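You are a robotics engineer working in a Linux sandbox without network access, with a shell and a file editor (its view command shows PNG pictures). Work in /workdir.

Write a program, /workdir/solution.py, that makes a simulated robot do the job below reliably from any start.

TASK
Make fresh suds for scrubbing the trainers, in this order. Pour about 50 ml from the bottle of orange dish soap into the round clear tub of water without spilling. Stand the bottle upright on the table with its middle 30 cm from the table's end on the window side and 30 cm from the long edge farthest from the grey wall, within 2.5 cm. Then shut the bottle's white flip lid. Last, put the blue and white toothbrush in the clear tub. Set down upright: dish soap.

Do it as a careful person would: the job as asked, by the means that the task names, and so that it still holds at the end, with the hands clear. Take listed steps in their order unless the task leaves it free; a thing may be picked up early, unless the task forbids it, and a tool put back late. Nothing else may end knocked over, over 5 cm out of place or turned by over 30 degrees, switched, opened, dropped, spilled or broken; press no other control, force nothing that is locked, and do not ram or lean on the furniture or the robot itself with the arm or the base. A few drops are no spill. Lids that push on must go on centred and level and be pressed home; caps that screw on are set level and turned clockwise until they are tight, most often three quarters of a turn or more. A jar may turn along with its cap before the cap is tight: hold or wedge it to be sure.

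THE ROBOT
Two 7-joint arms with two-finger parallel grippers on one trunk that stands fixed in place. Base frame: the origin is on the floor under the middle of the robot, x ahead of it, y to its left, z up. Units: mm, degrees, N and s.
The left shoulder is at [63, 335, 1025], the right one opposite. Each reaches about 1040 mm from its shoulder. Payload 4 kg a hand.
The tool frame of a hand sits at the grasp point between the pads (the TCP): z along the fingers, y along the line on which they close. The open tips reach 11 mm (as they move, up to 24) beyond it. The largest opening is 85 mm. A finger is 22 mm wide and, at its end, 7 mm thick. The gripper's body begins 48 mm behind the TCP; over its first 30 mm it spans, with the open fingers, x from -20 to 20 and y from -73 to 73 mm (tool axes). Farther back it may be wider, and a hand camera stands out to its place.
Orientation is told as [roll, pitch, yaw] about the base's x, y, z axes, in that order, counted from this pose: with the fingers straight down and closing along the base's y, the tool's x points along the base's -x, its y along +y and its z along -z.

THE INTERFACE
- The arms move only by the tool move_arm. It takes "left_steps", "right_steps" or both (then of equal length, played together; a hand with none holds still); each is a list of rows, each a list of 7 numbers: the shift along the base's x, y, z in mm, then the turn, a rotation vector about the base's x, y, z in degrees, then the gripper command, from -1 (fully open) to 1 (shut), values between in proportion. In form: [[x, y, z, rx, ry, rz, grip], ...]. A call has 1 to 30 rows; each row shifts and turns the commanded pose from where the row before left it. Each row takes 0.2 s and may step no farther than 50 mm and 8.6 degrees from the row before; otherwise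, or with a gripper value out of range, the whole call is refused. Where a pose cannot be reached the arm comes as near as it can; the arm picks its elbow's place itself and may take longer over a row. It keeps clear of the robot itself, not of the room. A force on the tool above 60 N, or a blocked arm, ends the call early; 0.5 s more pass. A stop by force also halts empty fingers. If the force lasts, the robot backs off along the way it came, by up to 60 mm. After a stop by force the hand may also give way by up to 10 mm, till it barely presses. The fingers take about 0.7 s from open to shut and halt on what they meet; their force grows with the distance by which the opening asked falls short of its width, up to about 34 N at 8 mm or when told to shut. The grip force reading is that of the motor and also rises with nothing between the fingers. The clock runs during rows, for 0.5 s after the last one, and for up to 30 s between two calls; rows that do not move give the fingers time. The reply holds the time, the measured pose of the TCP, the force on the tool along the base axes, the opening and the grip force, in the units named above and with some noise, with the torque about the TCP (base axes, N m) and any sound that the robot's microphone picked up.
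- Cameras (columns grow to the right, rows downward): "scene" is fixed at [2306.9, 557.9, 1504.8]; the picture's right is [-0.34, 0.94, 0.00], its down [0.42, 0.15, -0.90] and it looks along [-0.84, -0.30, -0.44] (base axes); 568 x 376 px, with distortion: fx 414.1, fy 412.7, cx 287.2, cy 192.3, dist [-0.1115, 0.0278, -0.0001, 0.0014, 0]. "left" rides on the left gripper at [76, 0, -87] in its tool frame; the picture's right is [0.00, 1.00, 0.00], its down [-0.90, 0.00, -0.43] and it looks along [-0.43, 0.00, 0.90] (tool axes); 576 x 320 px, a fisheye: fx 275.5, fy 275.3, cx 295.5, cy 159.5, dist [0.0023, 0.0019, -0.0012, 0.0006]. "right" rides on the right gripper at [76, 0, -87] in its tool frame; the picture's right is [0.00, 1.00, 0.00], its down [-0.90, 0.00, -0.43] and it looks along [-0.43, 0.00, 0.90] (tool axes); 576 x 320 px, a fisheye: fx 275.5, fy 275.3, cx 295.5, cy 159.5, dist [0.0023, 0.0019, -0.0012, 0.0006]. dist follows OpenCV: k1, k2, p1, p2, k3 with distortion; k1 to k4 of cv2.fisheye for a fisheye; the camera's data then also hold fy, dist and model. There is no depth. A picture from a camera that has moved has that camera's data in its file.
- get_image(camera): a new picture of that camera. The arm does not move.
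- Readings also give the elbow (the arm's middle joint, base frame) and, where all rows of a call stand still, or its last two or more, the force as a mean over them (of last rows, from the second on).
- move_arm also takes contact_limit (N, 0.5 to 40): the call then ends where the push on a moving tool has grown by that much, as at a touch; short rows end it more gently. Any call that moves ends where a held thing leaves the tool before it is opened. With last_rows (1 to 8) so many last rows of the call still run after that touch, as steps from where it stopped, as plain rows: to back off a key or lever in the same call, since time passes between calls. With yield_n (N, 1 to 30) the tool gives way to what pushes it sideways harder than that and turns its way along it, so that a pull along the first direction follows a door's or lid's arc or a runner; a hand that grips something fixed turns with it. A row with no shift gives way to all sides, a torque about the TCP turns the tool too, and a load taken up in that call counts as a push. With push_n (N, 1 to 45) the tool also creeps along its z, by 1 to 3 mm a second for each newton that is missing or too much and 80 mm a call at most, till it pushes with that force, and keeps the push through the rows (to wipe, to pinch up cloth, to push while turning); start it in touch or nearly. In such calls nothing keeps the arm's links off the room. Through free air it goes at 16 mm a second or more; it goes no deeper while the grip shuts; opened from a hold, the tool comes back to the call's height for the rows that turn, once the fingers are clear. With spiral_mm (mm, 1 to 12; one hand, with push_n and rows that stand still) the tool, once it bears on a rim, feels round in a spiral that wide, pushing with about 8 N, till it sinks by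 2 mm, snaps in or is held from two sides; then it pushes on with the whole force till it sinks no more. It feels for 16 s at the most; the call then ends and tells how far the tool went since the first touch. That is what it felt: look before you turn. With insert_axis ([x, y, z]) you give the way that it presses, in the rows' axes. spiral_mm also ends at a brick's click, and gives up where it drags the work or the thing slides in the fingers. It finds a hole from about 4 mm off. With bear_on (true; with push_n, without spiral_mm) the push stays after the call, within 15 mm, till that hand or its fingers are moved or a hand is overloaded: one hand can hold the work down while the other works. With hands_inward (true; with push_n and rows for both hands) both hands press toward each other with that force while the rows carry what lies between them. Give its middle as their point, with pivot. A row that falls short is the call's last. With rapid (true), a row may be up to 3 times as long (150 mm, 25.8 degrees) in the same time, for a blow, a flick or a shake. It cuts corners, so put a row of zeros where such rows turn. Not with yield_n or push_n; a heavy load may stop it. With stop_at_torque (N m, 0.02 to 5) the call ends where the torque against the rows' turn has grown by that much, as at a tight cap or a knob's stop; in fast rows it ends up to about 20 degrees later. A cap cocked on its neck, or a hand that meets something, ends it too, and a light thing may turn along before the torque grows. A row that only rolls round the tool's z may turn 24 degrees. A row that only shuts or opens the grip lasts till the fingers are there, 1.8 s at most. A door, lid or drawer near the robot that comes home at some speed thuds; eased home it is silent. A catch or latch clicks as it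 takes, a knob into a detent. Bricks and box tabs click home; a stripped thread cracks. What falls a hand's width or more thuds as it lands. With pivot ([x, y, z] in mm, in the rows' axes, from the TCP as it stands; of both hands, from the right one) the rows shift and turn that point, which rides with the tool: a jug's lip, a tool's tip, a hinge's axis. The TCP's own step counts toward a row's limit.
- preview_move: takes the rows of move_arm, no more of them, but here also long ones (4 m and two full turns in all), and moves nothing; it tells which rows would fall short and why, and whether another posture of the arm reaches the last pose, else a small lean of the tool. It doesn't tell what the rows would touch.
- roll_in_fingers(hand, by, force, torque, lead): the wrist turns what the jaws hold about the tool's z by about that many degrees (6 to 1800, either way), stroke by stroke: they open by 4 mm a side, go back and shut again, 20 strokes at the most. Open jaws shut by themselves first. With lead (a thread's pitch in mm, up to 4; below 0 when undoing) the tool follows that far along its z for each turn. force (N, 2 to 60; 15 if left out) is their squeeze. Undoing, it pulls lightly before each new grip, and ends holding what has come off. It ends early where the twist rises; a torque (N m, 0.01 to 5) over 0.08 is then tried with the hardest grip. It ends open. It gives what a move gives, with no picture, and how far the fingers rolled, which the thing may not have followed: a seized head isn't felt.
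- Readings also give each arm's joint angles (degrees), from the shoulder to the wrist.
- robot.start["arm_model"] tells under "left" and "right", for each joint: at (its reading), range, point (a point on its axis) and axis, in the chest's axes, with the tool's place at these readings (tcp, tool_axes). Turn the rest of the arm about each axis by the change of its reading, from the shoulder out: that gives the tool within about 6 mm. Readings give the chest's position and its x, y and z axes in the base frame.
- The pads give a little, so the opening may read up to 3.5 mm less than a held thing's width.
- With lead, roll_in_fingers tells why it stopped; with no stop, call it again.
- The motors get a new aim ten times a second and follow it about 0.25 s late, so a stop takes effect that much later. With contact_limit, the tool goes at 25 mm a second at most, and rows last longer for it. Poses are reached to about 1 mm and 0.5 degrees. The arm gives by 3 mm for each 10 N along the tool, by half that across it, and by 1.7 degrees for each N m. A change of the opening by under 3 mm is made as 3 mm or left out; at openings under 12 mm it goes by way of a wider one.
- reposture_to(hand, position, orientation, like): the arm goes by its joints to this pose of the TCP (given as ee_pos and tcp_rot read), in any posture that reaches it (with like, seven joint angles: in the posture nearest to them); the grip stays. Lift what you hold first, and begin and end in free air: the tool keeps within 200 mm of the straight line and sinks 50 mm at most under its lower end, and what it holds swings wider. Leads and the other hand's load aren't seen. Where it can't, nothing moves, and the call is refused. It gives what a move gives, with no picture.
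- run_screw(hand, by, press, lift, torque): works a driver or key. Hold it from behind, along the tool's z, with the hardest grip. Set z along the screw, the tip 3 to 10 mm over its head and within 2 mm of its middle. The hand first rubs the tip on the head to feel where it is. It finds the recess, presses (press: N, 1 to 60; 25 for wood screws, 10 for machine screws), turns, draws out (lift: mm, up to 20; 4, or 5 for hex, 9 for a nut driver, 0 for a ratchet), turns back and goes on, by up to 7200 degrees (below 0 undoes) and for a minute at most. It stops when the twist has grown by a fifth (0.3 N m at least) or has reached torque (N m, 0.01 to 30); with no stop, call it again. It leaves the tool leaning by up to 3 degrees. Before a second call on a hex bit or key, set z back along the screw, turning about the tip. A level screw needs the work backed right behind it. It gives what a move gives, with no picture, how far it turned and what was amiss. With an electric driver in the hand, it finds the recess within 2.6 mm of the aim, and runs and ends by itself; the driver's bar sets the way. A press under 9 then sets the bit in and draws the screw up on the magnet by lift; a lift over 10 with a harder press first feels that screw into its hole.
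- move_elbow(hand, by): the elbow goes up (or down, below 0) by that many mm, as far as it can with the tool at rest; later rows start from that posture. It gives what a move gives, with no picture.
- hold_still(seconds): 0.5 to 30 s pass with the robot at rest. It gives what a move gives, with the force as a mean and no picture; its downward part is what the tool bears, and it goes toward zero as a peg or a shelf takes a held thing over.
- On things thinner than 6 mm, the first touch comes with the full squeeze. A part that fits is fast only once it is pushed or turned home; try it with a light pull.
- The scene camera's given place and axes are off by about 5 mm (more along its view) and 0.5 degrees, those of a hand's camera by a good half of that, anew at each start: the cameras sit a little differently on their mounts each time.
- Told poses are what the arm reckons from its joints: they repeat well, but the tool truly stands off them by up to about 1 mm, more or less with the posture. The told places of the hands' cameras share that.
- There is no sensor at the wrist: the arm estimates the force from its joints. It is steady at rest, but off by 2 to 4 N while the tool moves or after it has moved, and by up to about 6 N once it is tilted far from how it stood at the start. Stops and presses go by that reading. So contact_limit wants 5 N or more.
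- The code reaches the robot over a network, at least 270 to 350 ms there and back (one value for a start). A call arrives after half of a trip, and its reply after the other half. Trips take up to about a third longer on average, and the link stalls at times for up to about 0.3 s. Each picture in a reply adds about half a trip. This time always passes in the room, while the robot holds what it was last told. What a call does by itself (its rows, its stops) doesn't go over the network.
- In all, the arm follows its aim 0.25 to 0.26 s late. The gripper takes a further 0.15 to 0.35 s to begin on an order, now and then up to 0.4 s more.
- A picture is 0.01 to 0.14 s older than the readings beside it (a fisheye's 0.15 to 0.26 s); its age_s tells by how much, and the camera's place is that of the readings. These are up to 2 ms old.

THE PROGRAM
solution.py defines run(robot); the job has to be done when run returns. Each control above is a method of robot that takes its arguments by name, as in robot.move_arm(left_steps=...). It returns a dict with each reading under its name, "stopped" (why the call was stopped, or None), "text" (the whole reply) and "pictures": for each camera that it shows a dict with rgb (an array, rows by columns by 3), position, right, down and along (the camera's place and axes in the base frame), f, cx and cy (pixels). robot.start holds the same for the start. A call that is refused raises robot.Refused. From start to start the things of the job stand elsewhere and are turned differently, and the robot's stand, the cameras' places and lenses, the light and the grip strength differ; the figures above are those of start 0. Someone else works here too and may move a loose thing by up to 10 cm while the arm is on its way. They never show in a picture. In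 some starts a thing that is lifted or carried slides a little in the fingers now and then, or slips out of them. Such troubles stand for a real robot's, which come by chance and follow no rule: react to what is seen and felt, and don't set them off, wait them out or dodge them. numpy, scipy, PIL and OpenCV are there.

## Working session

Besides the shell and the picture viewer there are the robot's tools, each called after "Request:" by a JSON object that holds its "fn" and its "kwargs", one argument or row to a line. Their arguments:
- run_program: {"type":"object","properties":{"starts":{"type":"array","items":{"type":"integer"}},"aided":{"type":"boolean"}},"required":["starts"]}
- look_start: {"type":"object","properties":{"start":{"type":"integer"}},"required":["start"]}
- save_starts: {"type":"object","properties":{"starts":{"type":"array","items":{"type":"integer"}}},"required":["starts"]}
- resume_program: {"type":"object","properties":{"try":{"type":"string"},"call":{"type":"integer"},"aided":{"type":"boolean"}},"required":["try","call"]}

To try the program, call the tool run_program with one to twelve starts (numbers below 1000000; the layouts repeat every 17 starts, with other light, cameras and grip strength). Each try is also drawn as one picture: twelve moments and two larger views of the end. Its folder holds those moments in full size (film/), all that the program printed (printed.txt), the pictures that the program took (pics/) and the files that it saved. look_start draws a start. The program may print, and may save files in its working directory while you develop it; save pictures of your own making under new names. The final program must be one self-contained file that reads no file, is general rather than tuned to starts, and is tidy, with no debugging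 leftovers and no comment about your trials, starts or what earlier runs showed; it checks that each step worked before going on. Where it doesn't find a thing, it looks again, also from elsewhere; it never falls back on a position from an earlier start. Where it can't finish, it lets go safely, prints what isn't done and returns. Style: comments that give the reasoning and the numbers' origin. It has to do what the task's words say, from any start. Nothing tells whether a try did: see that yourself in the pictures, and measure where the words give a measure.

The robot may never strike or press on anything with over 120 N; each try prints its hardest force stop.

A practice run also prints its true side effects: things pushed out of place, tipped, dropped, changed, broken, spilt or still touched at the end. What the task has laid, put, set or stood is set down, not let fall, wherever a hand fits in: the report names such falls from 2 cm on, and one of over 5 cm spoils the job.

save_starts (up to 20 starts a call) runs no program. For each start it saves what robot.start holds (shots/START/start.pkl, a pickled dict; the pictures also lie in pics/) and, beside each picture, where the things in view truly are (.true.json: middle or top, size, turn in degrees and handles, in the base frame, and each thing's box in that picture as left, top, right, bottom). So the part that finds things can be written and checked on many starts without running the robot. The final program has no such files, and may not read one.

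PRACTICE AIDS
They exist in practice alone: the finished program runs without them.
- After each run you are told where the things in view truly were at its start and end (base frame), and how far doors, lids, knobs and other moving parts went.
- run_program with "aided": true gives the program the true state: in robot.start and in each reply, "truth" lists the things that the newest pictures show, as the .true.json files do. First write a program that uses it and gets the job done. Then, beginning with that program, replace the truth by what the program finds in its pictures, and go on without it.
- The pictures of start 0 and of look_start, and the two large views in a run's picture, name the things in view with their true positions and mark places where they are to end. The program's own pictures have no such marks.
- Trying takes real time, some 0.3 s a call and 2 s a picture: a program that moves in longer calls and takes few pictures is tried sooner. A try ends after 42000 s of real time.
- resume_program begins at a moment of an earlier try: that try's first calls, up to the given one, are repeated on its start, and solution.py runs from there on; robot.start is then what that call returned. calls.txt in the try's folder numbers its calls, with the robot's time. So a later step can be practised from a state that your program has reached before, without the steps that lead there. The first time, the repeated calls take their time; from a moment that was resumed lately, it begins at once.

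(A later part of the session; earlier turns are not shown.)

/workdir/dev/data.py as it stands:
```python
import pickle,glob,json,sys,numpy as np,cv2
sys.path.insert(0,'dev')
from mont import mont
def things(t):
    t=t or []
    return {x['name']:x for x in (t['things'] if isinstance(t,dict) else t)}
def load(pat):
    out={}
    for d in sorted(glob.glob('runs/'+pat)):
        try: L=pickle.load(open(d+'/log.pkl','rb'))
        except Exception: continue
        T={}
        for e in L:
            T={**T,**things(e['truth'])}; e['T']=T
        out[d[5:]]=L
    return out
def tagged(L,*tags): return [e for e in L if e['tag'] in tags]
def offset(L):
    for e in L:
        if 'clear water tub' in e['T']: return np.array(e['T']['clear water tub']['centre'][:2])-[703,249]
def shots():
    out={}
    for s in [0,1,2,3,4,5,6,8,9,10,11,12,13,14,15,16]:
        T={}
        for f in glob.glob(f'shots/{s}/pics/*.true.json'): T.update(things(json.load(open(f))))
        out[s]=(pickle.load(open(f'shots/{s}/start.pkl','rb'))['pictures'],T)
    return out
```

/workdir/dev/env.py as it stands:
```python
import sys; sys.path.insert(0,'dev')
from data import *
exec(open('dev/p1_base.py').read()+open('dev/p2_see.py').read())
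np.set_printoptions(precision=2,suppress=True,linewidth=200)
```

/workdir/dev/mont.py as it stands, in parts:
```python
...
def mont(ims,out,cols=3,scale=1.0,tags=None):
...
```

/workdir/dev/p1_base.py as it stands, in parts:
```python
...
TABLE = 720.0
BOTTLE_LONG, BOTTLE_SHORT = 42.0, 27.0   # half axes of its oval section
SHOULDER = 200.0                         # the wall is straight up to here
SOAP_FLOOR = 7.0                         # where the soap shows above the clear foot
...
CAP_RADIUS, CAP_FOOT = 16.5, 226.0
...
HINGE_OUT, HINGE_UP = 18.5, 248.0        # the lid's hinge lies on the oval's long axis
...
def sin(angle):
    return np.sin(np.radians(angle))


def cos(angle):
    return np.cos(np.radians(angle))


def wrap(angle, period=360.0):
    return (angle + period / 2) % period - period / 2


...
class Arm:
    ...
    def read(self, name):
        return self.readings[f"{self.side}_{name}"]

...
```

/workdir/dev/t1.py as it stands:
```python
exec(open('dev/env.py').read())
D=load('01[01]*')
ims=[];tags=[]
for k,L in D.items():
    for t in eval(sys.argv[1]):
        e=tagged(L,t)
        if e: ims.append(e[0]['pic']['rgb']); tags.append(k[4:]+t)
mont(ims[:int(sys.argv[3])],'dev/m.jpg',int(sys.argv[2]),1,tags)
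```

View /workdir/dev/m.jpg

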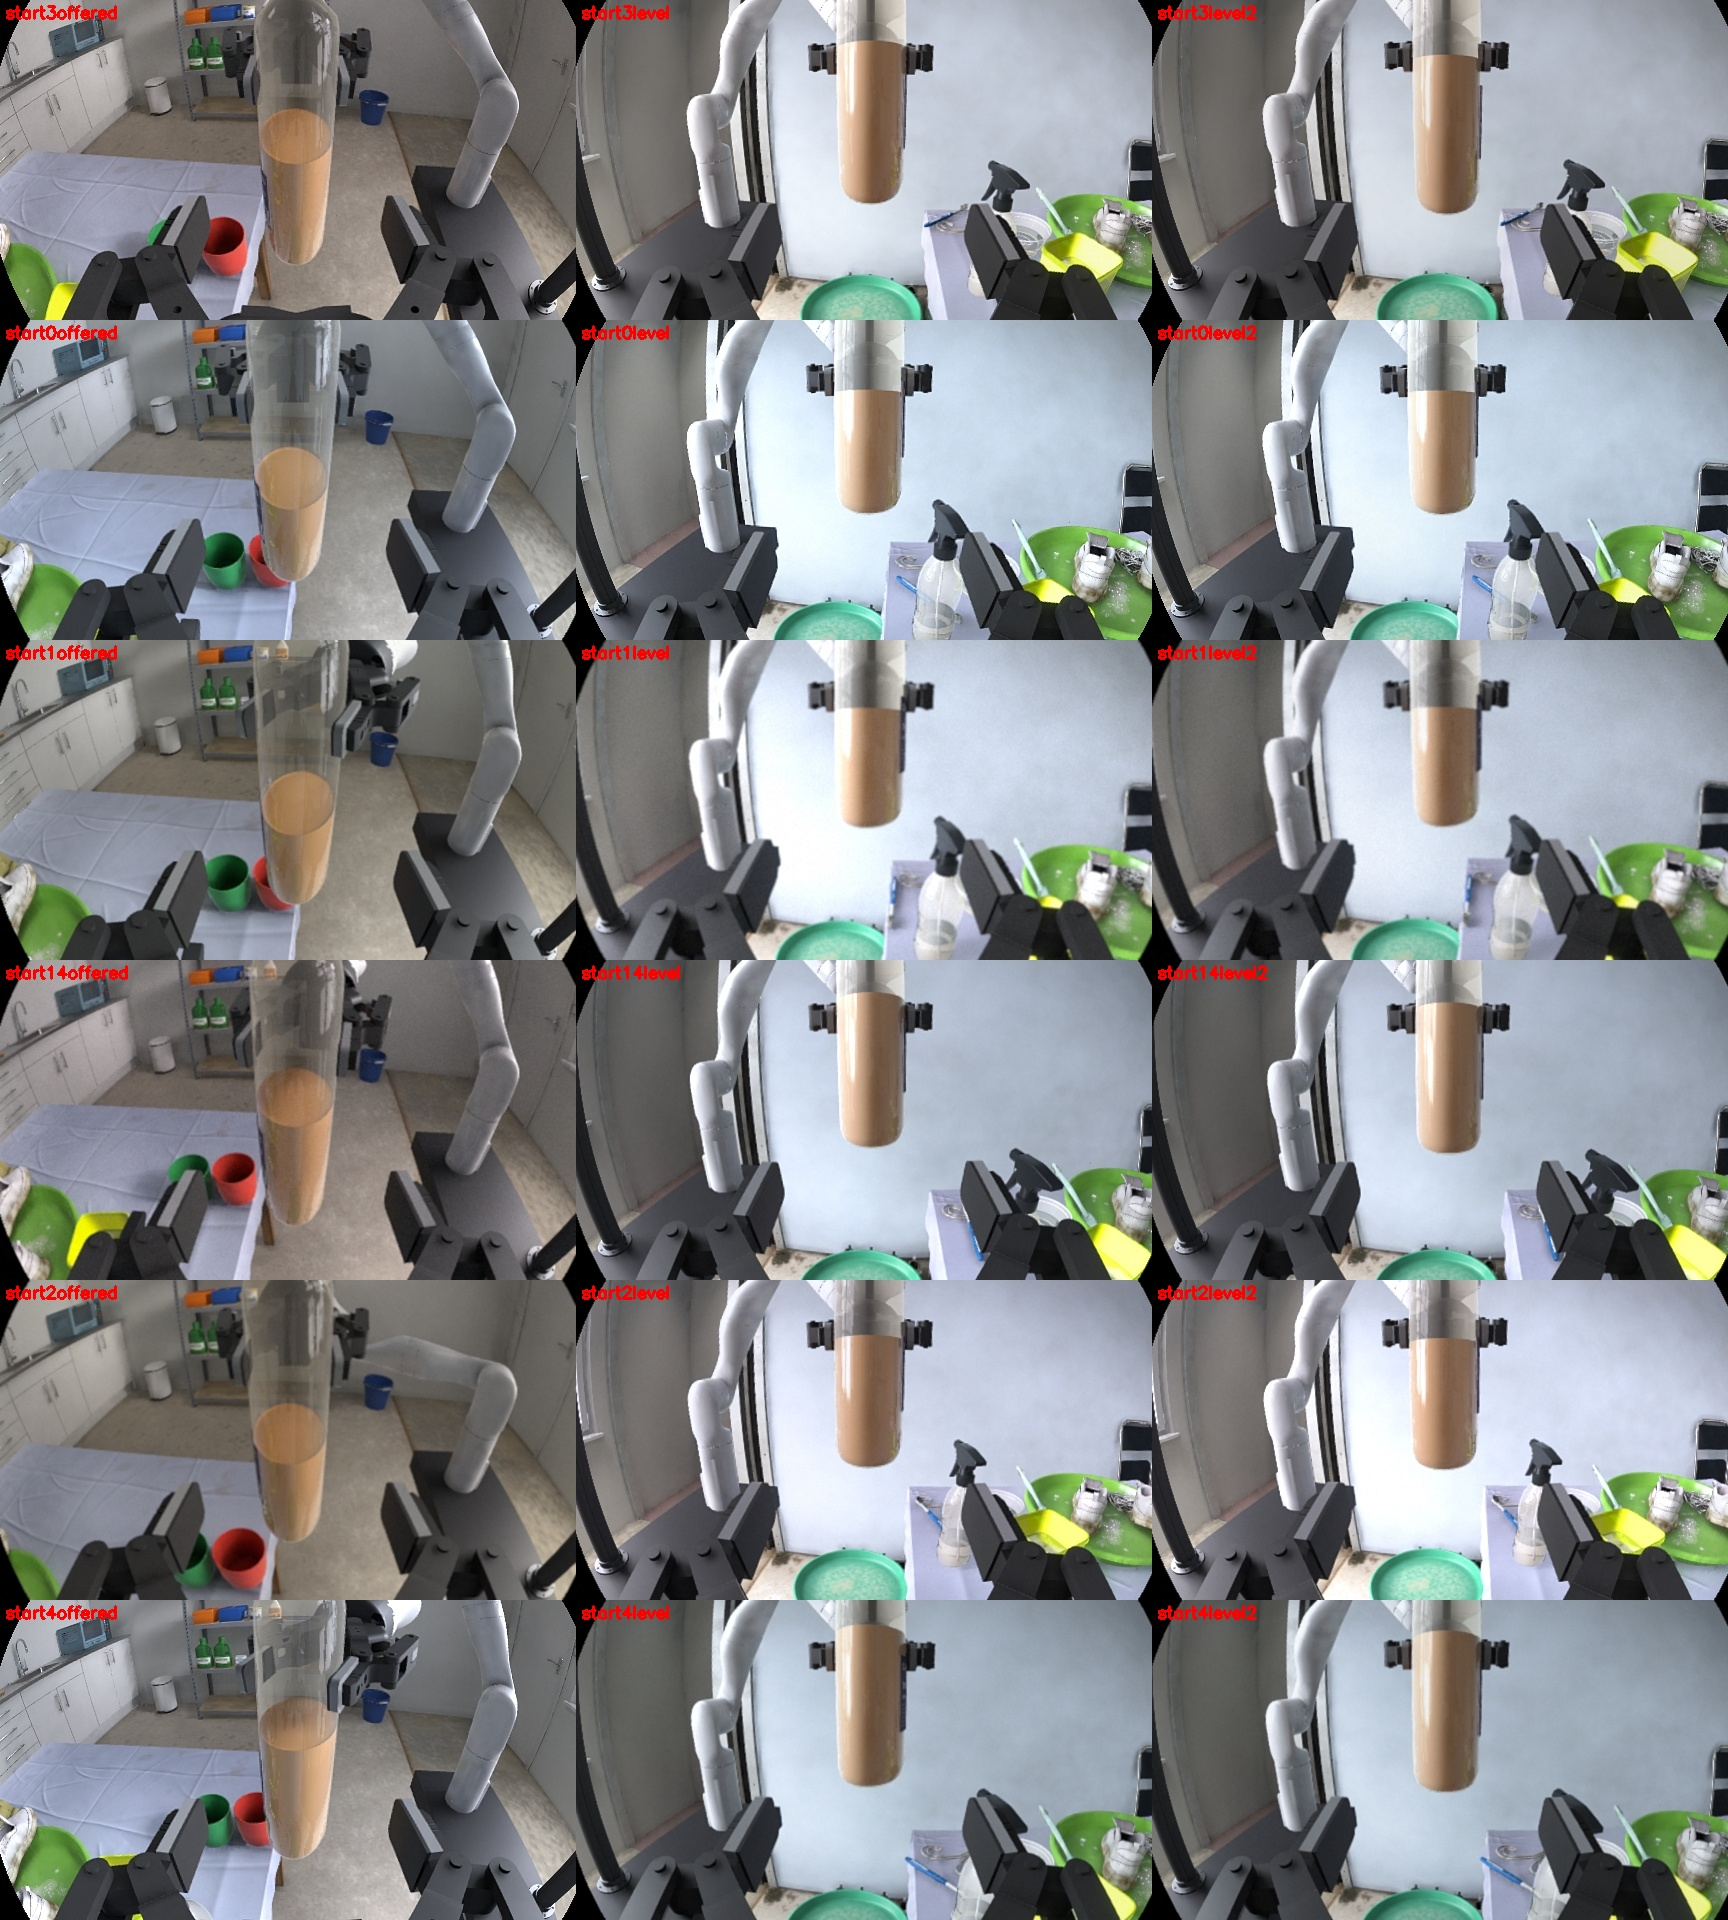

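```bash
cd /workdir; python3 -c "import scipy,cv2,numpy,sys;print(scipy.__version__,cv2.__version__,numpy.__version__,sys.version)"; nproc
cat > dev/p2_see.py <<'E'
# ------------------------------------------------------------------ seeing

class View:
    """A picture from a hand's fisheye camera, and the way from points to its pixels."""

    def __init__(self, picture):
        self.eye = np.array(picture["position"], float)
        self.axes = np.array([picture["right"], picture["down"], picture["along"]], float)
        self.focal = np.array([picture["f"], picture["fy"]])
        self.centre = np.array([picture["cx"], picture["cy"]])
        self.bend = [*picture["dist"][::-1], 1.0]
        # Logarithms turn shade and exposure into offsets, and a hue into a difference.
        rgb = cv2.GaussianBlur(np.asarray(picture["rgb"], np.float32), (0, 0), 0.6)
        red, green, blue = np.log(rgb + 8).transpose(2, 0, 1)
        self.light = (red + green + blue) / 3
        self.warm = red - blue
        self.green = green - (red + blue) / 2
        # Orange has its green midway between red and blue; the yellow tub, the green
        # tray and the red pot are warm too, but far from that.
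        off_hue = np.maximum(abs(self.green - 0.02) - 0.05, 0)
        self.orange = np.clip(self.warm - 4 * off_hue, -0.1, 0.7) * (self.light > BLACK)

    def pixels(self, points):
        seen = (np.asarray(points) - self.eye) @ self.axes.T
        aside = np.hypot(seen[..., 0], seen[..., 1]) + 1e-9
        angle = np.arctan2(aside, seen[..., 2])
        scale = angle * np.polyval(self.bend, angle ** 2) / aside
        return self.centre + self.focal * seen[..., :2] * scale[..., None]

    def at(self, image, points):
        """An image's values where points show in it; NaN outside the picture."""
        pixels = self.pixels(points)
        values = map_coordinates(image, pixels.reshape(-1, 2).T[::-1], order=1, cval=np.nan)
        return values.reshape(pixels.shape[:-1])

    def step(self, image, inner, outer, most):
        """By how much an image falls across an outline, as a mean along it.

        No point counts for more than most, so that a long faint edge beats a short
        strong one.
        """
        fall = np.nan_to_num(self.at(image, inner) - self.at(image, outer))
        return np.tanh(fall / most).mean(axis=-1)


def points(x, y, z):
    return np.stack(np.broadcast_arrays(x, y, z), axis=-1)


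def placed(x, y, heading, ahead, left, z):
    """Points given ahead of and to the left of a place that faces along a heading."""
    return points(x + ahead * cos(heading) - left * sin(heading),
                  y + ahead * sin(heading) + left * cos(heading), z)


def best_fit(score, guess, spread, rounds=14):
    """The parameters within guess +- spread that score best, and that score.

    A cloud of candidates is scored at once. The best of them breed the next cloud,
    by steps as large as their own differences, so it shrinks as they come to agree.
    """
    random = np.random.default_rng(0)
    guess, spread = np.asarray(guess, float), np.asarray(spread, float)
    cloud = guess + spread * random.uniform(-1, 1, (3000, len(guess)))
    for _ in range(rounds):
        scores = score(*cloud.T[..., None])
        best = cloud[np.argsort(-scores)[:40]]
        parent, one, other = best[random.integers(len(best), size=(3, 300))]
        brood = parent + (one - other) * random.uniform(0.1, 0.7, (300, 1))
        cloud = np.vstack([best, np.clip(brood, guess - spread, guess + spread)])
    return best[0], float(scores.max())


def find_corner(view, guess, spread):
    """The table's corner at the window end and the robot's side, and the table's heading.

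    The lilac cloth is bluer than the floor. The grey wall is on the robot's left,
    beyond the table's long side... 
    """
    run = np.linspace(10, 280, 28)

    def score(x, y, heading):
        total = 0
        for gap in (3, 10, 25):
            total += view.step(view.warm, placed(x, y, heading, run, -gap, TABLE),
                               placed(x, y, heading, run, gap, TABLE), 0.1)
            total += view.step(view.warm, placed(x, y, heading, -gap, run, TABLE),
                               placed(x, y, heading, gap, run, TABLE), 0.1)
        return total / 6

    return best_fit(score, [*guess, 0], [spread, spread, 12])


Bottle = namedtuple("Bottle", "foot heading level")


def soap_outline(view, x, y, z, heading, level):
    """How well the soap in a bottle so placed fits a picture, from 0 to 1."""
    # The wall's two outlines are where the lines of sight graze the oval.
    ahead, left, _ = np.moveaxis(placed(0, 0, -heading, view.eye[0] - x, view.eye[1] - y, 0), -1, 0)
    facing = np.degrees(np.arctan2(left / BOTTLE_SHORT, ahead / BOTTLE_LONG))
    graze = np.degrees(np.arccos(1 / np.hypot(left / BOTTLE_SHORT, ahead / BOTTLE_LONG).clip(1)))
    share = np.linspace(-0.95, 0.95, 12)
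    rise = SOAP_FLOOR + (level - SOAP_FLOOR) * (share + 1) / 2
    parts = [(facing + 180 + (180 - graze) * share, level, 1, 0.3),   # the surface's far edge
             (facing + graze * share, level, -1, 0.15),               # its near edge
             (facing + graze * share, SOAP_FLOOR, -1, 0.15),          # the foot
             (facing + graze, rise, 0, 0.2), (facing - graze, rise, 0, 0.2)]
    total = 0
    for angle, height, upward, weight in parts:
        for gap in (1.5, 5):
            inner, outer = (placed(x, y, heading, (BOTTLE_LONG - 1 + out) * cos(angle),
                                   (BOTTLE_SHORT - 1 + out) * sin(angle), z + height + upward * out)
                            for out in (-gap, gap))
            total += weight / 2 * view.step(view.orange, inner, outer, 0.25)
    return total
E
sed -i 's/^CLUTTER = 95.0 .*/&\nBLACK = 4.3/' dev/p1_base.py
cat > dev/t2.py <<'E'
exec(open('dev/env.py').read())
D=load('01[01]*')
for k,L in D.items():
    off=offset(L); t0=time.time()
    out=[]
    for tag in('surveyR','corner','surveyR2'):
        v=View(tagged(L,tag)[0]['pic']); p,s=find_corner(v,(540,-500),170); out.append((p-[492+off[0],-500+off[1],0],round(s,2)))
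    print(k,off,out,round(time.time()-t0,1))
for k,L in D.items():
  print(k)
  for tags in(('surveyR',),('bottlelook',),('surveyR','bottlelook'),('pre',),('bottlelook','pre'),('half',),('offered',),('lidopen',),('set',)):
    es=[tagged(L,t)[0] for t in tags]; vs=[View(e['pic']) for e in es]; t=es[-1]['T']['dish soap bottle']; c=t['centre']; t0=time.time()
    z=t['foot_top_z'][0]
    p,s=best_fit(lambda *a:sum(soap_outline(v,*a) for v in vs)/len(vs),[c[0]+15,c[1]-10,z,90,100],[45,45,20 if z>730 else 0,90,40])
    print('  ',tags,p[:3]-[c[0],c[1],z],round(wrap(p[3]-t['yaw'],180)),round(p[4],1),round(s,2),t['tilt'],round(time.time()-t0,1))
E
python3 dev/t2.py
```

```text
1.16.1 4.12.0 2.3.5 3.13.15 (main, Aug  5 2026, 12:25:43) [GCC 15.3.0]
2
010_start3 [100.  50.] [(array([ 0.01,  3.76, -0.06]), 0.98), (array([-0.17,  3.72, -0.12]), 0.96), (array([-0.6 ,  0.84,  0.58]), 0.95)] 0.7
011_start0 [0. 0.] [(array([-1.17,  5.34,  0.36]), 0.82), (array([-1.67,  5.81,  0.22]), 0.95), (array([-2.86, 11.14, -1.19]), 0.72)] 0.7
011_start1 [0. 0.] [(array([4.83, 3.72, 0.1 ]), 0.79), (array([4.6 , 3.07, 0.28]), 0.92), (array([ 5.78,  2.51, -0.08]), 0.7)] 0.7
011_start14 [100. -50.] [(array([5.3 , 1.34, 0.69]), 0.96), (array([5.49, 1.49, 0.6 ]), 0.93), (array([ 4.25, -0.37,  1.2 ]), 0.87)] 0.7
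011_start2 [ 50. 100.] [(array([ 0.08,  1.31, -0.01]), 0.97), (array([1.99, 0.24, 0.45]), 0.93), (array([ 2.01, -1.04,  0.62]), 0.89)] 0.7
011_start4 [ 50. -50.] [(array([ 7.8 , -5.85,  0.41]), 0.81), (array([ 6.65, -2.63,  0.02]), 0.92), (array([  4.83, -10.31,   0.68]), 0.82)] 0.7
011_start9 [  0. 100.] [(array([ 2.03, -0.24,  0.4 ]), 0.96), (array([-0.35,  2.73, -0.46]), 0.94), (array([-1.97, -1.22, -0.42]), 0.77)] 0.7
010_start3
   ('surveyR',) [-0.72  6.38  0.  ] 2 119.1 0.7 0 0.2
   ('bottlelook',) [-1.6   0.82  0.  ] 5 121.4 0.65 0 0.2
   ('surveyR', 'bottlelook') [-0.43  5.36  0.  ] 4 118.4 0.67 0 0.4
   ('pre',) [ 0.73 -1.66  0.  ] -4 121.6 0.73 0 0.2
   ('bottlelook', 'pre') [-1.92  1.23  0.  ] 0 119.8 0.67 0 0.4
   ('half',) [ 2.36 -4.54  0.  ] -5 124.5 0.65 0 0.2
   ('offered',) [ -1.2  -20.22  11.7 ] 4 102.1 0.68 2 0.2
   ('lidopen',) [31.46 34.55  0.  ] -35 60.0 0.64 0 0.2
   ('set',) [10.23 14.1   0.  ] -7 107.4 0.71 0 0.2
011_start0
   ('surveyR',) [-7.36 27.38  0.  ] 9 60.0 0.68 0 0.2
   ('bottlelook',) [ 2.05 13.62  0.  ] 8 71.5 0.6 0 0.2
   ('surveyR', 'bottlelook') [-2.57  7.68  0.  ] 2 84.7 0.58 0 0.4
   ('pre',) [-9.02 30.1   0.  ] 21 60.0 0.65 0 0.2
   ('bottlelook', 'pre') [-2.25  7.06  0.  ] 3 79.9 0.6 0 0.4
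   ('half',) [-7.71 26.21  0.  ] 26 60.0 0.66 0 0.2
   ('offered',) [  3.91 -13.69  18.52] 4 65.5 0.67 0 0.2
   ('lidopen',) [ 7.51 13.91  0.  ] -8 71.5 0.63 0 0.2
   ('set',) [-6.02 -0.78  0.  ] 1 90.0 0.64 0 0.2
011_start1
   ('surveyR',) [2.79 2.46 0.  ] -1 95.6 0.52 0 0.2
   ('bottlelook',) [-2.16  2.2   0.  ] 1 93.3 0.58 0 0.2
   ('surveyR', 'bottlelook') [1.76 4.06 0.  ] -5 89.1 0.51 0 0.4
   ('pre',) [-2.89 -0.19  0.  ] 4 92.7 0.6 0 0.2
   ('bottlelook', 'pre') [-1.3   2.71  0.  ] 1 89.6 0.58 0 0.4
   ('half',) [ 1.67 24.36  0.  ] 21 69.2 0.56 0 0.2
   ('offered',) [-2.04  6.62  4.43] 1 84.7 0.75 1 0.2
   ('lidopen',) [-0.07  9.21  0.  ] -6 85.7 0.55 0 0.2
   ('set',) [-0.06  7.78  0.  ] -6 87.0 0.57 0 0.2
011_start14
   ('surveyR',) [ 4.51 29.26  0.  ] 14 60.0 0.65 0 0.2
   ('bottlelook',) [1.28 2.27 0.  ] -1 114.6 0.62 0 0.2
   ('surveyR', 'bottlelook') [0.58 1.79 0.  ] -2 114.8 0.59 0 0.4
   ('pre',) [-0.05  2.72  0.  ] -1 113.6 0.65 0 0.2
   ('bottlelook', 'pre') [0.82 1.92 0.  ] 0 114.7 0.63 0 0.4
   ('half',) [0.61 0.1  0.  ] 2 115.5 0.61 0 0.2
   ('offered',) [ 1.32 -9.26 17.62] 2 86.3 0.72 1 0.2
   ('lidopen',) [4.01 6.72 0.  ] -8 110.1 0.55 0 0.2
   ('set',) [4.99 6.76 0.  ] -8 110.4 0.57 0 0.2
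011_start2
   ('surveyR',) [ 1.53 35.    0.  ] -7 60.0 0.56 0 0.2
   ('bottlelook',) [ 9.24 22.    0.  ] 10 69.3 0.64 0 0.2
   ('surveyR', 'bottlelook') [0.77 8.86 0.  ] -2 90.2 0.57 0 0.4
   ('pre',) [-4.43  2.35  0.  ] -7 94.6 0.63 0 0.2
   ('bottlelook', 'pre') [-3.76  1.87  0.  ] -8 96.1 0.6 0 0.4
   ('half',) [-9.39 35.    0.  ] 20 63.6 0.67 0 0.2
   ('offered',) [ 3.18 -3.19 -4.41] -2 97.0 0.72 1 0.2
   ('lidopen',) [16.26 22.8   0.  ] -8 71.6 0.69 0 0.2
   ('set',) [13.53 21.19  0.  ] -8 77.4 0.69 0 0.2
011_start4
   ('surveyR',) [ 5.27 -1.4   0.  ] 0 121.2 0.54 0 0.2
   ('bottlelook',) [12.2  16.97  0.  ] 11 99.2 0.55 0 0.3
   ('surveyR', 'bottlelook') [ 3.42 -1.31  0.  ] -3 122.3 0.52 0 0.4
   ('pre',) [ 4.01 21.47  0.  ] 17 107.3 0.6 0 0.2
   ('bottlelook', 'pre') [2.13 0.74 0.  ] 0 121.0 0.55 0 0.4
   ('half',) [ 3.81 17.85  0.  ] 16 107.7 0.57 0 0.2
   ('offered',) [-0.81 -6.05 -5.07] 5 121.6 0.68 1 0.2
   ('lidopen',) [13.87 12.8   0.  ] -1 105.4 0.54 0 0.2
   ('set',) [6.21 6.49 0.  ] -4 114.9 0.56 0 0.2
011_start9
   ('surveyR',) [-1.62  7.8   0.  ] 2 98.1 0.65 0 0.2
   ('bottlelook',) [1.72 2.31 0.  ] 0 107.6 0.67 0 0.2
   ('surveyR', 'bottlelook') [0.77 2.45 0.  ] -1 107.1 0.65 0 0.4
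   ('pre',) [2.69 0.39 0.  ] 2 108.6 0.67 0 0.2
   ('bottlelook', 'pre') [2.17 2.66 0.  ] -1 106.7 0.67 0 0.4
   ('half',) [1.58 1.22 0.  ] 5 108.1 0.61 0 0.2
   ('offered',) [ 0.39 -8.05 20.  ] 2 83.1 0.69 2 0.2
   ('lidopen',) [0.98 1.07 0.  ] 4 107.6 0.57 0 0.2
   ('set',) [1.96 0.99 0.  ] 2 106.8 0.6 0 0.2
```

```bash
cd /workdir; cat > dev/t3.py <<'E'
exec(open('dev/env.py').read())
D=load('01[01]*')
ims=[];tags=[]
for k,tag in [('011_start0','bottlelook'),('011_start2','bottlelook'),('011_start0','pre'),('011_start2','lidopen'),('010_start3','lidopen'),('011_start14','set'),('011_start2','lidshut'),('011_start14','lidshut')]:
    e=tagged(D[k],tag)[0]; v=View(e['pic']); t=e['T']['dish soap bottle']; c=t['centre']; z=t['foot_top_z'][0]
    S=3; im=cv2.resize(e['pic']['rgb'],None,fx=S,fy=S,interpolation=cv2.INTER_CUBIC)
    a=np.arange(0,360,15.)
    for A,B,h in[(42,27,0),(42,27,200),(16.5,16.5,226),(16.5,16.5,248)]:
        for p in v.pixels(placed(c[0],c[1],t['yaw'],A*cos(a),B*sin(a),z+h)): cv2.circle(im,tuple(((p+.5)*S-.5).round().astype(int)),1,(255,0,0),-1)
    ims.append(im[:,(300-72)*S:(300+72)*S]); tags.append(k[4:]+tag)
mont(ims,'dev/m.jpg',4,1,tags)
E
python3 dev/t3.py
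```

```text
(no output)
```

View /workdir/dev/m.jpg

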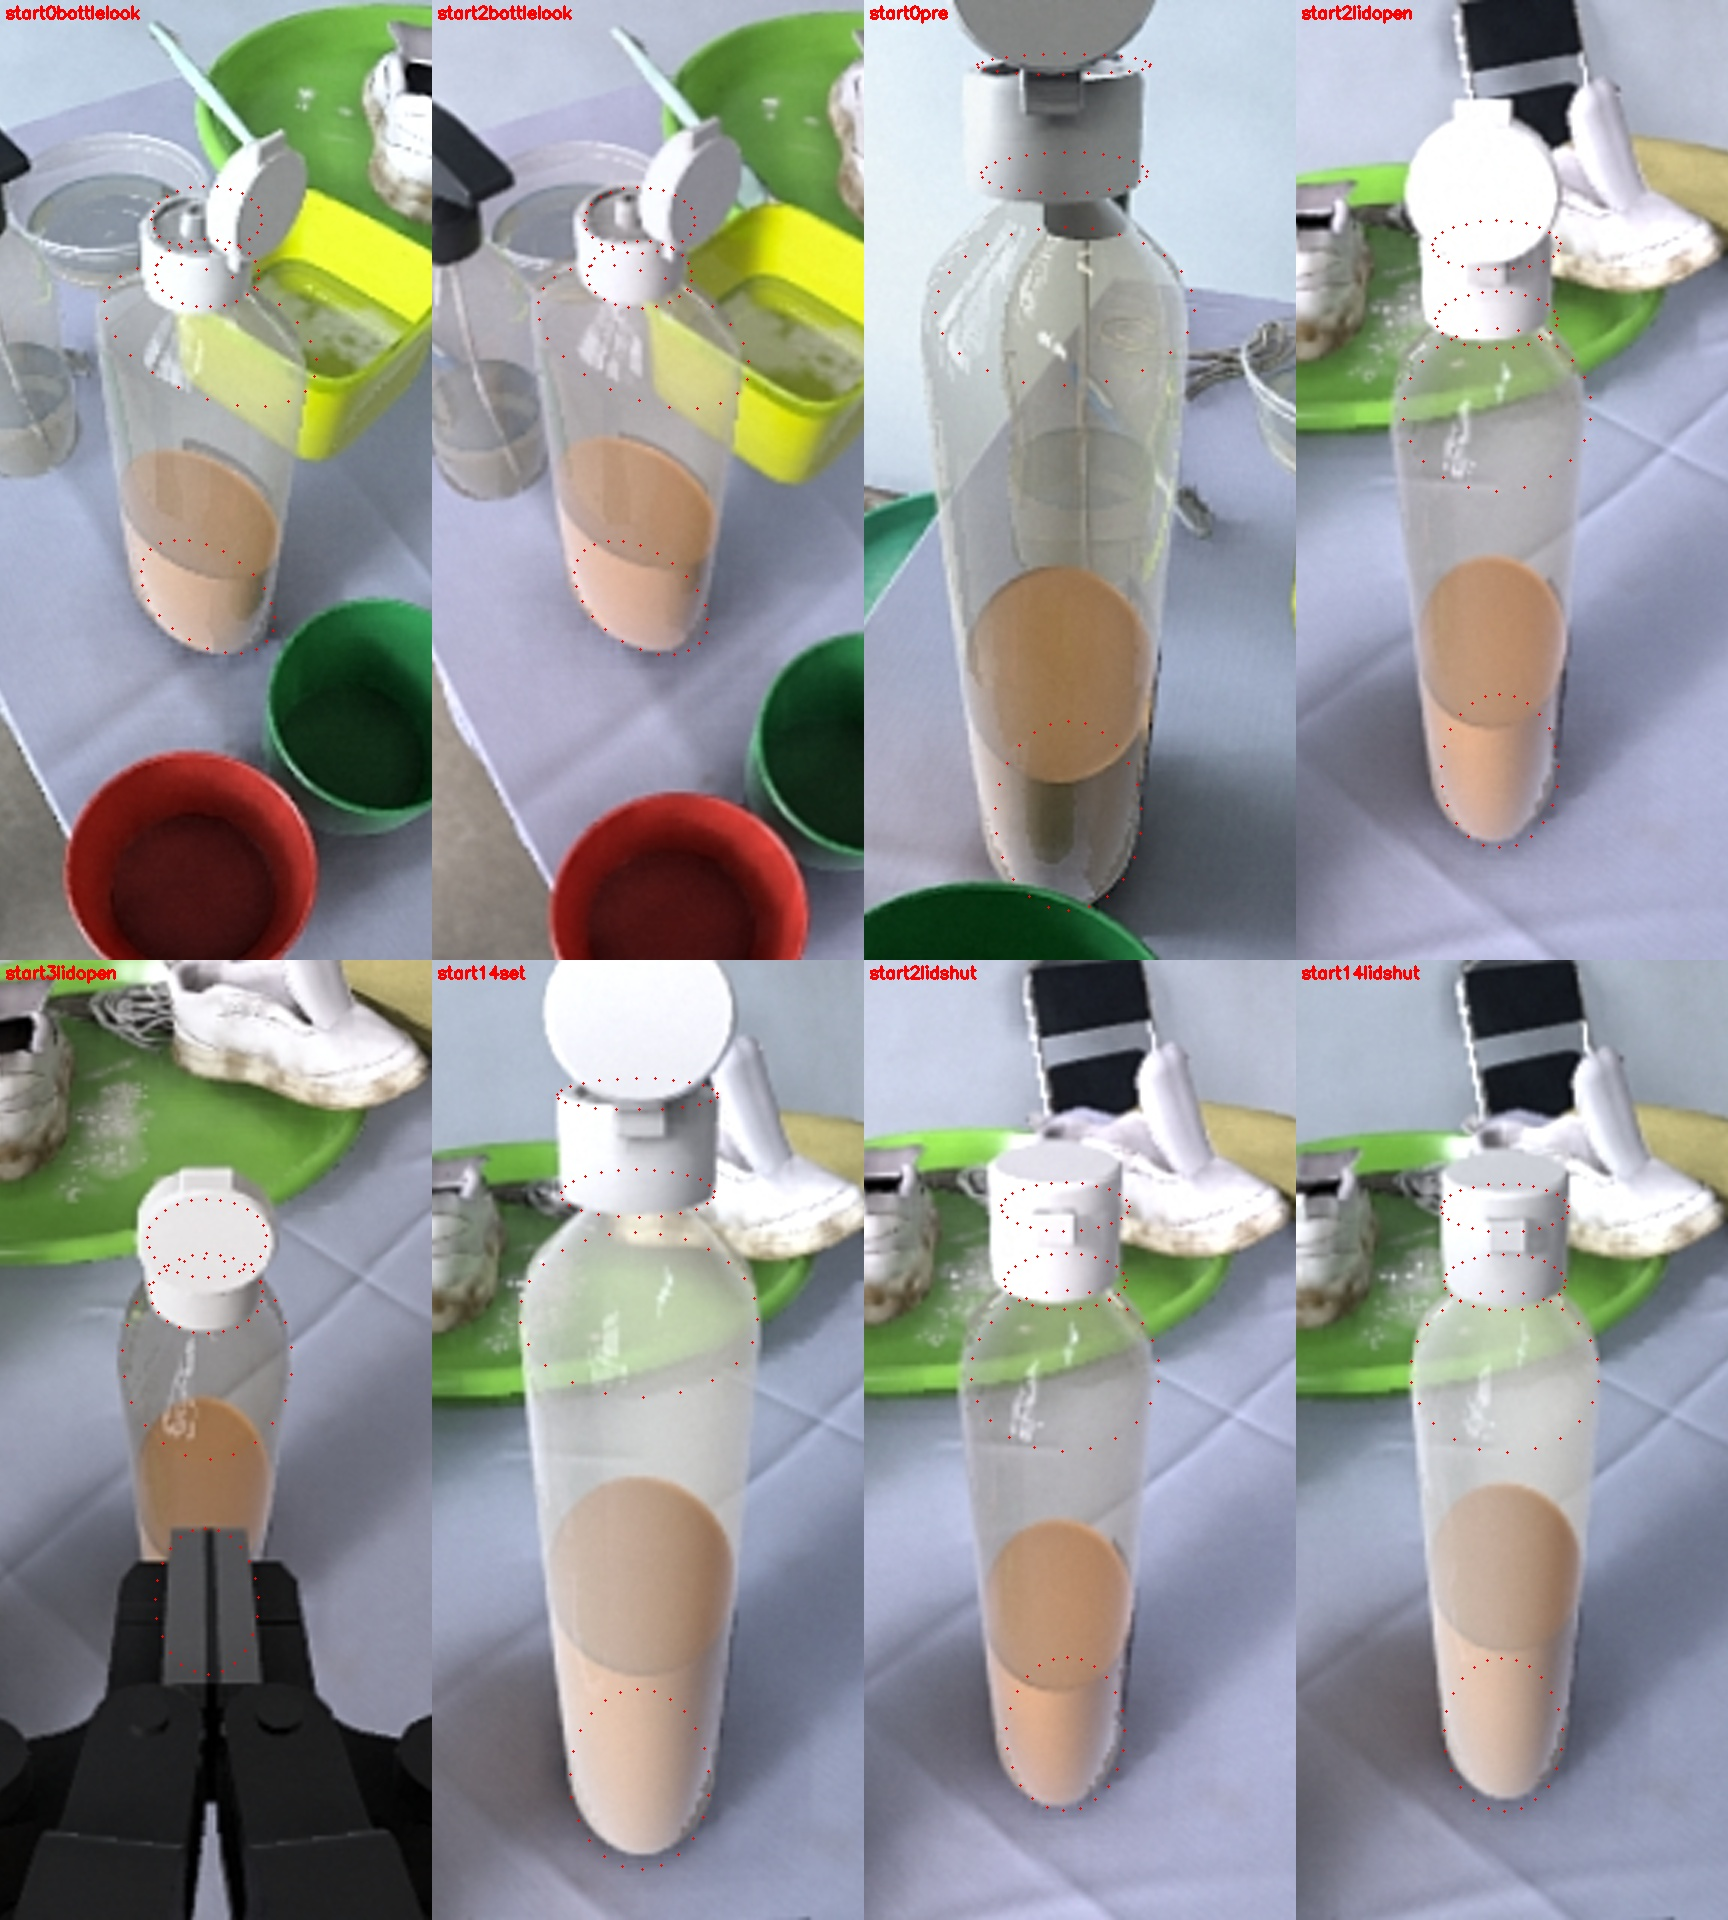

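```bash
cd /workdir; python3 - <<'E'
s=open('dev/p2_see.py').read()
a=s.index('        rgb = cv2.Gauss'); b=s.index('def points(')
s=s[:a]+'''        rgb = cv2.GaussianBlur(np.asarray(picture["rgb"], np.float32), (0, 0), 0.6)
        self.colour = np.log(rgb + 8)
        red, green, blue = self.colour.transpose(2, 0, 1)
        self.light = (red + green + blue) / 3
        self.warm = red - blue
        self.green = green - (red + blue) / 2
        # Orange has its green midway between red and blue; the yellow tub, the green
        # tray and the red pot are warm too, but far from that.
        off_hue = np.maximum(abs(self.green - 0.02) - 0.05, 0)
        self.orange = np.clip(self.warm - 4 * off_hue, -0.1, 0.7) * (self.light > BLACK)

    def pixels(self, points):
        seen = (np.asarray(points) - self.eye) @ self.axes.T
        aside = np.hypot(seen[..., 0], seen[..., 1]) + 1e-9
        angle = np.arctan2(aside, seen[..., 2])
        scale = angle * np.polyval(self.bend, angle ** 2) / aside
        return self.centre + self.focal * seen[..., :2] * scale[..., None]

    def at(self, image, points):
        """An image's values where points show in it; NaN outside the picture."""
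        pixels = self.pixels(points).astype(np.float32)
        values = cv2.remap(image, pixels.reshape(-1, *pixels.shape[-2:]), None, cv2.INTER_LINEAR,
                           borderValue=(np.nan,) * 3)
        return values.reshape(pixels.shape[:-1] + image.shape[2:])

    def step(self, image, inner, outer, plain):
        """How plainly an image falls across an outline, from -1 to 1.

        Of a colour image, any change counts. No point counts for much more than a
        plain step, so that a long faint edge beats a short strong one.
        """
        fall = np.nan_to_num(self.at(image, inner) - self.at(image, outer))
        if image.ndim == 3:
            fall = np.linalg.norm(fall, axis=-1)
        return np.tanh(fall / plain).mean(axis=-1)


'''+s[b:]
a=s.index('def soap_outline')
s=s[:a]+'''def bottle_outline(view, x, y, z, heading, level):
    """How well a bottle so placed and filled fits a picture, from 0 to 1."""
    ahead, left, _ = np.moveaxis(placed(0, 0, -heading, view.eye[0] - x, view.eye[1] - y, 0), -1, 0)
    along = np.linspace(-0.95, 0.95, 12)

    def edge(image, plain, oval, part, low, high=None, upward=0):
        # An oval's two outlines are where the lines of sight graze it.
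        eye = ahead / oval[0], left / oval[1]
        facing = np.degrees(np.arctan2(eye[1], eye[0]))
        graze = np.degrees(np.arccos(1 / np.hypot(*eye).clip(1)))
        angle = facing + {"near": graze * along, "far": 180 + (180 - graze) * along,
                          "sides": graze * np.resize([1, -1], len(along))}[part]
        height = low if high is None else low + (high - low) * (along + 1) / 2
        rims = [[placed(x, y, heading, (oval[0] + out) * cos(angle), (oval[1] + out) * sin(angle),
                        z + height + upward * out) for out in (-gap, gap)] for gap in (1.2, 3.5)]
        return sum(view.step(image, inner, outer, plain) for inner, outer in rims) / 2

    wall, cap = np.array([BOTTLE_LONG, BOTTLE_SHORT]), (CAP_RADIUS, CAP_RADIUS)
    return (0.25 * edge(view.orange, 0.25, wall - WALL, "far", level, upward=1)
            + 0.15 * edge(view.colour, 0.2, wall - WALL, "near", level, upward=-1)
            + 0.15 * edge(view.orange, 0.2, wall - WALL, "sides", SOAP_FLOOR, level)
            + 0.15 * edge(view.colour, 0.2, wall, "sides", level, SHOULDER)
            + 0.15 * edge(view.colour, 0.2, wall - WALL, "near", 0, upward=-1)
            + 0.10 * edge(view.colour, 0.3, cap, "near", CAP_FOOT, upward=-1)
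            + 0.05 * edge(view.colour, 0.3, cap, "sides", CAP_FOOT, HINGE_UP))
'''
open('dev/p2_see.py','w').write(s)
E
sed -i 's/^BLACK = 4.3/&\nWALL = 1.5/' dev/p1_base.py
cat > dev/t2.py <<'E'
exec(open('dev/env.py').read())
D=load('01[01]*')
for tags in(('surveyR',),('bottlelook',),('surveyR','bottlelook'),('pre',),('bottlelook','pre'),('half',),('offered',),('lidopen',),('set',),('set','lidopen')):
  print(tags)
  for k,L in D.items():
    es=[tagged(L,t)[0] for t in tags]; vs=[View(e['pic']) for e in es]; t=es[-1]['T']['dish soap bottle']; c=t['centre']; t0=time.time()
    z=t['foot_top_z'][0]
    p,s=best_fit(lambda *a:sum(bottle_outline(v,*a) for v in vs)/len(vs),[c[0]+15,c[1]-10,z,90,100],[45,45,20 if z>730 else 0,90,40])
    print('  ',k,p[:3]-[c[0],c[1],z],round(wrap(p[3]-t['yaw'],180)),round(p[4],1),round(s,2),t['tilt'],round(time.time()-t0,1))
E
python3 dev/t2.py
```

```text
('surveyR',)
   010_start3 [-0.51  4.49  0.  ] 4 120.8 0.77 0 0.3
   011_start0 [-3.68  6.38  0.  ] 3 92.0 0.73 0 0.3
   011_start1 [2.4  2.86 0.  ] 3 94.0 0.65 0 0.3
   011_start14 [0.58 0.52 0.  ] -1 112.9 0.69 0 0.3
   011_start2 [0.79 7.13 0.  ] 3 94.5 0.64 0 0.3
   011_start4 [ 4.13 -2.87  0.  ] 0 121.3 0.68 0 0.3
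   011_start9 [0.14 2.46 0.  ] 0 103.7 0.72 0 0.3
('bottlelook',)
   010_start3 [-2.24  0.5   0.  ] 3 120.1 0.74 0 0.3
   011_start0 [-4.49  0.32  0.  ] 4 89.3 0.74 0 0.3
   011_start1 [-1.04  4.52  0.  ] 5 89.7 0.71 0 0.3
   011_start14 [1.04 1.8  0.  ] 2 114.0 0.76 0 0.3
   011_start2 [-2.13  2.53  0.  ] 2 96.4 0.72 0 0.3
   011_start4 [2.53 1.69 0.  ] 4 119.8 0.71 0 0.3
   011_start9 [2.57 3.66 0.  ] 2 104.0 0.76 0 0.3
('surveyR', 'bottlelook')
   010_start3 [-0.54  3.14  0.  ] 2 119.8 0.74 0 0.6
   011_start0 [-3.46  3.91  0.  ] 5 91.7 0.67 0 0.6
   011_start1 [0.91 3.62 0.  ] 3 90.7 0.62 0 0.6
   011_start14 [0.39 0.51 0.  ] 1 115.1 0.72 0 0.6
   011_start2 [0.03 6.43 0.  ] 4 93.7 0.65 0 0.6
   011_start4 [ 3.1 -0.4  0. ] 1 121.6 0.66 0 0.6
   011_start9 [1.14 2.39 0.  ] 1 105.7 0.72 0 0.6
('pre',)
   010_start3 [0.39 0.75 0.  ] -1 118.7 0.8 0 0.3
   011_start0 [ 0.53 -7.84  0.  ] 1 92.3 0.8 0 0.3
   011_start1 [-2.42  4.6   0.  ] 4 88.6 0.72 0 0.3
   011_start14 [ 0.46 -0.8   0.  ] 0 116.4 0.81 0 0.3
   011_start2 [-1.39 -2.71  0.  ] 3 98.5 0.72 0 0.3
   011_start4 [0.62 2.28 0.  ] 6 120.8 0.75 0 0.3
   011_start9 [ 2.53 -1.98  0.  ] 1 111.0 0.8 0 0.3
('bottlelook', 'pre')
   010_start3 [-1.3   1.44  0.  ] 1 118.4 0.76 0 0.6
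   011_start0 [-3.87  1.12  0.  ] 2 84.9 0.71 0 0.6
   011_start1 [-2.06  3.98  0.  ] 4 89.5 0.71 0 0.6
   011_start14 [0.65 1.64 0.  ] 2 114.7 0.78 0 0.6
   011_start2 [-2.84  1.18  0.  ] 0 96.0 0.72 0 0.6
   011_start4 [1.06 0.91 0.  ] 5 121.8 0.71 0 0.6
   011_start9 [2.31 3.5  0.  ] 1 105.3 0.77 0 0.6
('half',)
   010_start3 [0.   0.87 0.  ] -6 119.5 0.68 0 0.3
   011_start0 [-2.55 10.04  0.  ] 11 75.8 0.65 0 0.3
   011_start1 [-1.8 11.5  0. ] 19 83.3 0.61 0 0.3
   011_start14 [ 0.69 -1.91  0.  ] -1 118.0 0.69 0 0.3
   011_start2 [-5.59 24.12  0.  ] 19 75.4 0.69 0 0.3
   011_start4 [ 2.5  14.22  0.  ] 19 111.1 0.64 0 0.3
   011_start9 [-2.31 24.26  0.  ] 18 89.5 0.71 0 0.3
('offered',)
   010_start3 [ -0.81 -17.06 -19.99] 10 133.4 0.7 2 0.3
   011_start0 [ 3.49 -0.93  4.22] 5 86.4 0.69 0 0.3
   011_start1 [-3.24  5.77  4.21] 3 84.0 0.71 1 0.3
   011_start14 [0.45 1.96 1.49] 0 108.6 0.7 1 0.3
   011_start2 [ 3.58 -2.11 -0.57] 6 93.4 0.69 1 0.3
   011_start4 [-1.08 -0.52  4.58] 4 114.2 0.69 1 0.3
   011_start9 [-0.13  4.94 10.79] 3 99.5 0.71 2 0.3
('lidopen',)
   010_start3 [0.66 2.44 0.  ] -11 119.7 0.67 0 0.3
   011_start0 [-4.67 -0.08  0.  ] -6 88.9 0.76 0 0.3
   011_start1 [-0.04  6.38  0.  ] -7 88.2 0.69 0 0.3
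   011_start14 [2.31 2.87 0.  ] -5 113.7 0.72 0 0.3
   011_start2 [-1.38  2.7   0.  ] -5 95.2 0.77 0 0.3
   011_start4 [3.01 2.31 0.  ] -4 117.0 0.72 0 0.3
   011_start9 [2.57 2.98 0.  ] -7 104.5 0.72 0 0.3
('set',)
   010_start3 [0.35 2.62 0.  ] -6 119.1 0.85 0 0.3
   011_start0 [-9.05 -5.28  0.  ] -1 94.2 0.78 0 0.3
   011_start1 [0.12 5.6  0.  ] -5 88.3 0.7 0 0.3
   011_start14 [2.33 2.99 0.  ] -5 113.4 0.74 0 0.3
   011_start2 [-1.72  2.81  0.  ] -3 97.1 0.77 0 0.3
   011_start4 [1.63 2.24 0.  ] -5 118.7 0.73 0 0.3
   011_start9 [1.28 2.48 0.  ] -3 105.4 0.74 0 0.3
('set', 'lidopen')
   010_start3 [-0.05  2.45  0.  ] -6 119.7 0.75 0 0.6
   011_start0 [-4.95 -0.4   0.  ] -4 88.9 0.76 0 0.6
   011_start1 [0.04 5.77 0.  ] -7 89.0 0.69 0 0.6
   011_start14 [2.23 2.84 0.  ] -5 113.7 0.73 0 0.6
   011_start2 [-1.82  2.66  0.  ] -6 96.2 0.77 0 0.6
   011_start4 [2.17 2.35 0.  ] -4 117.9 0.72 0 0.6
   011_start9 [2.52 3.04 0.  ] -7 104.6 0.73 0 0.6
```

```bash
cd /workdir; python3 dev/t1.py "('surveyL','surveyL2','watch')" 3 18
```

```text
(no output)
```

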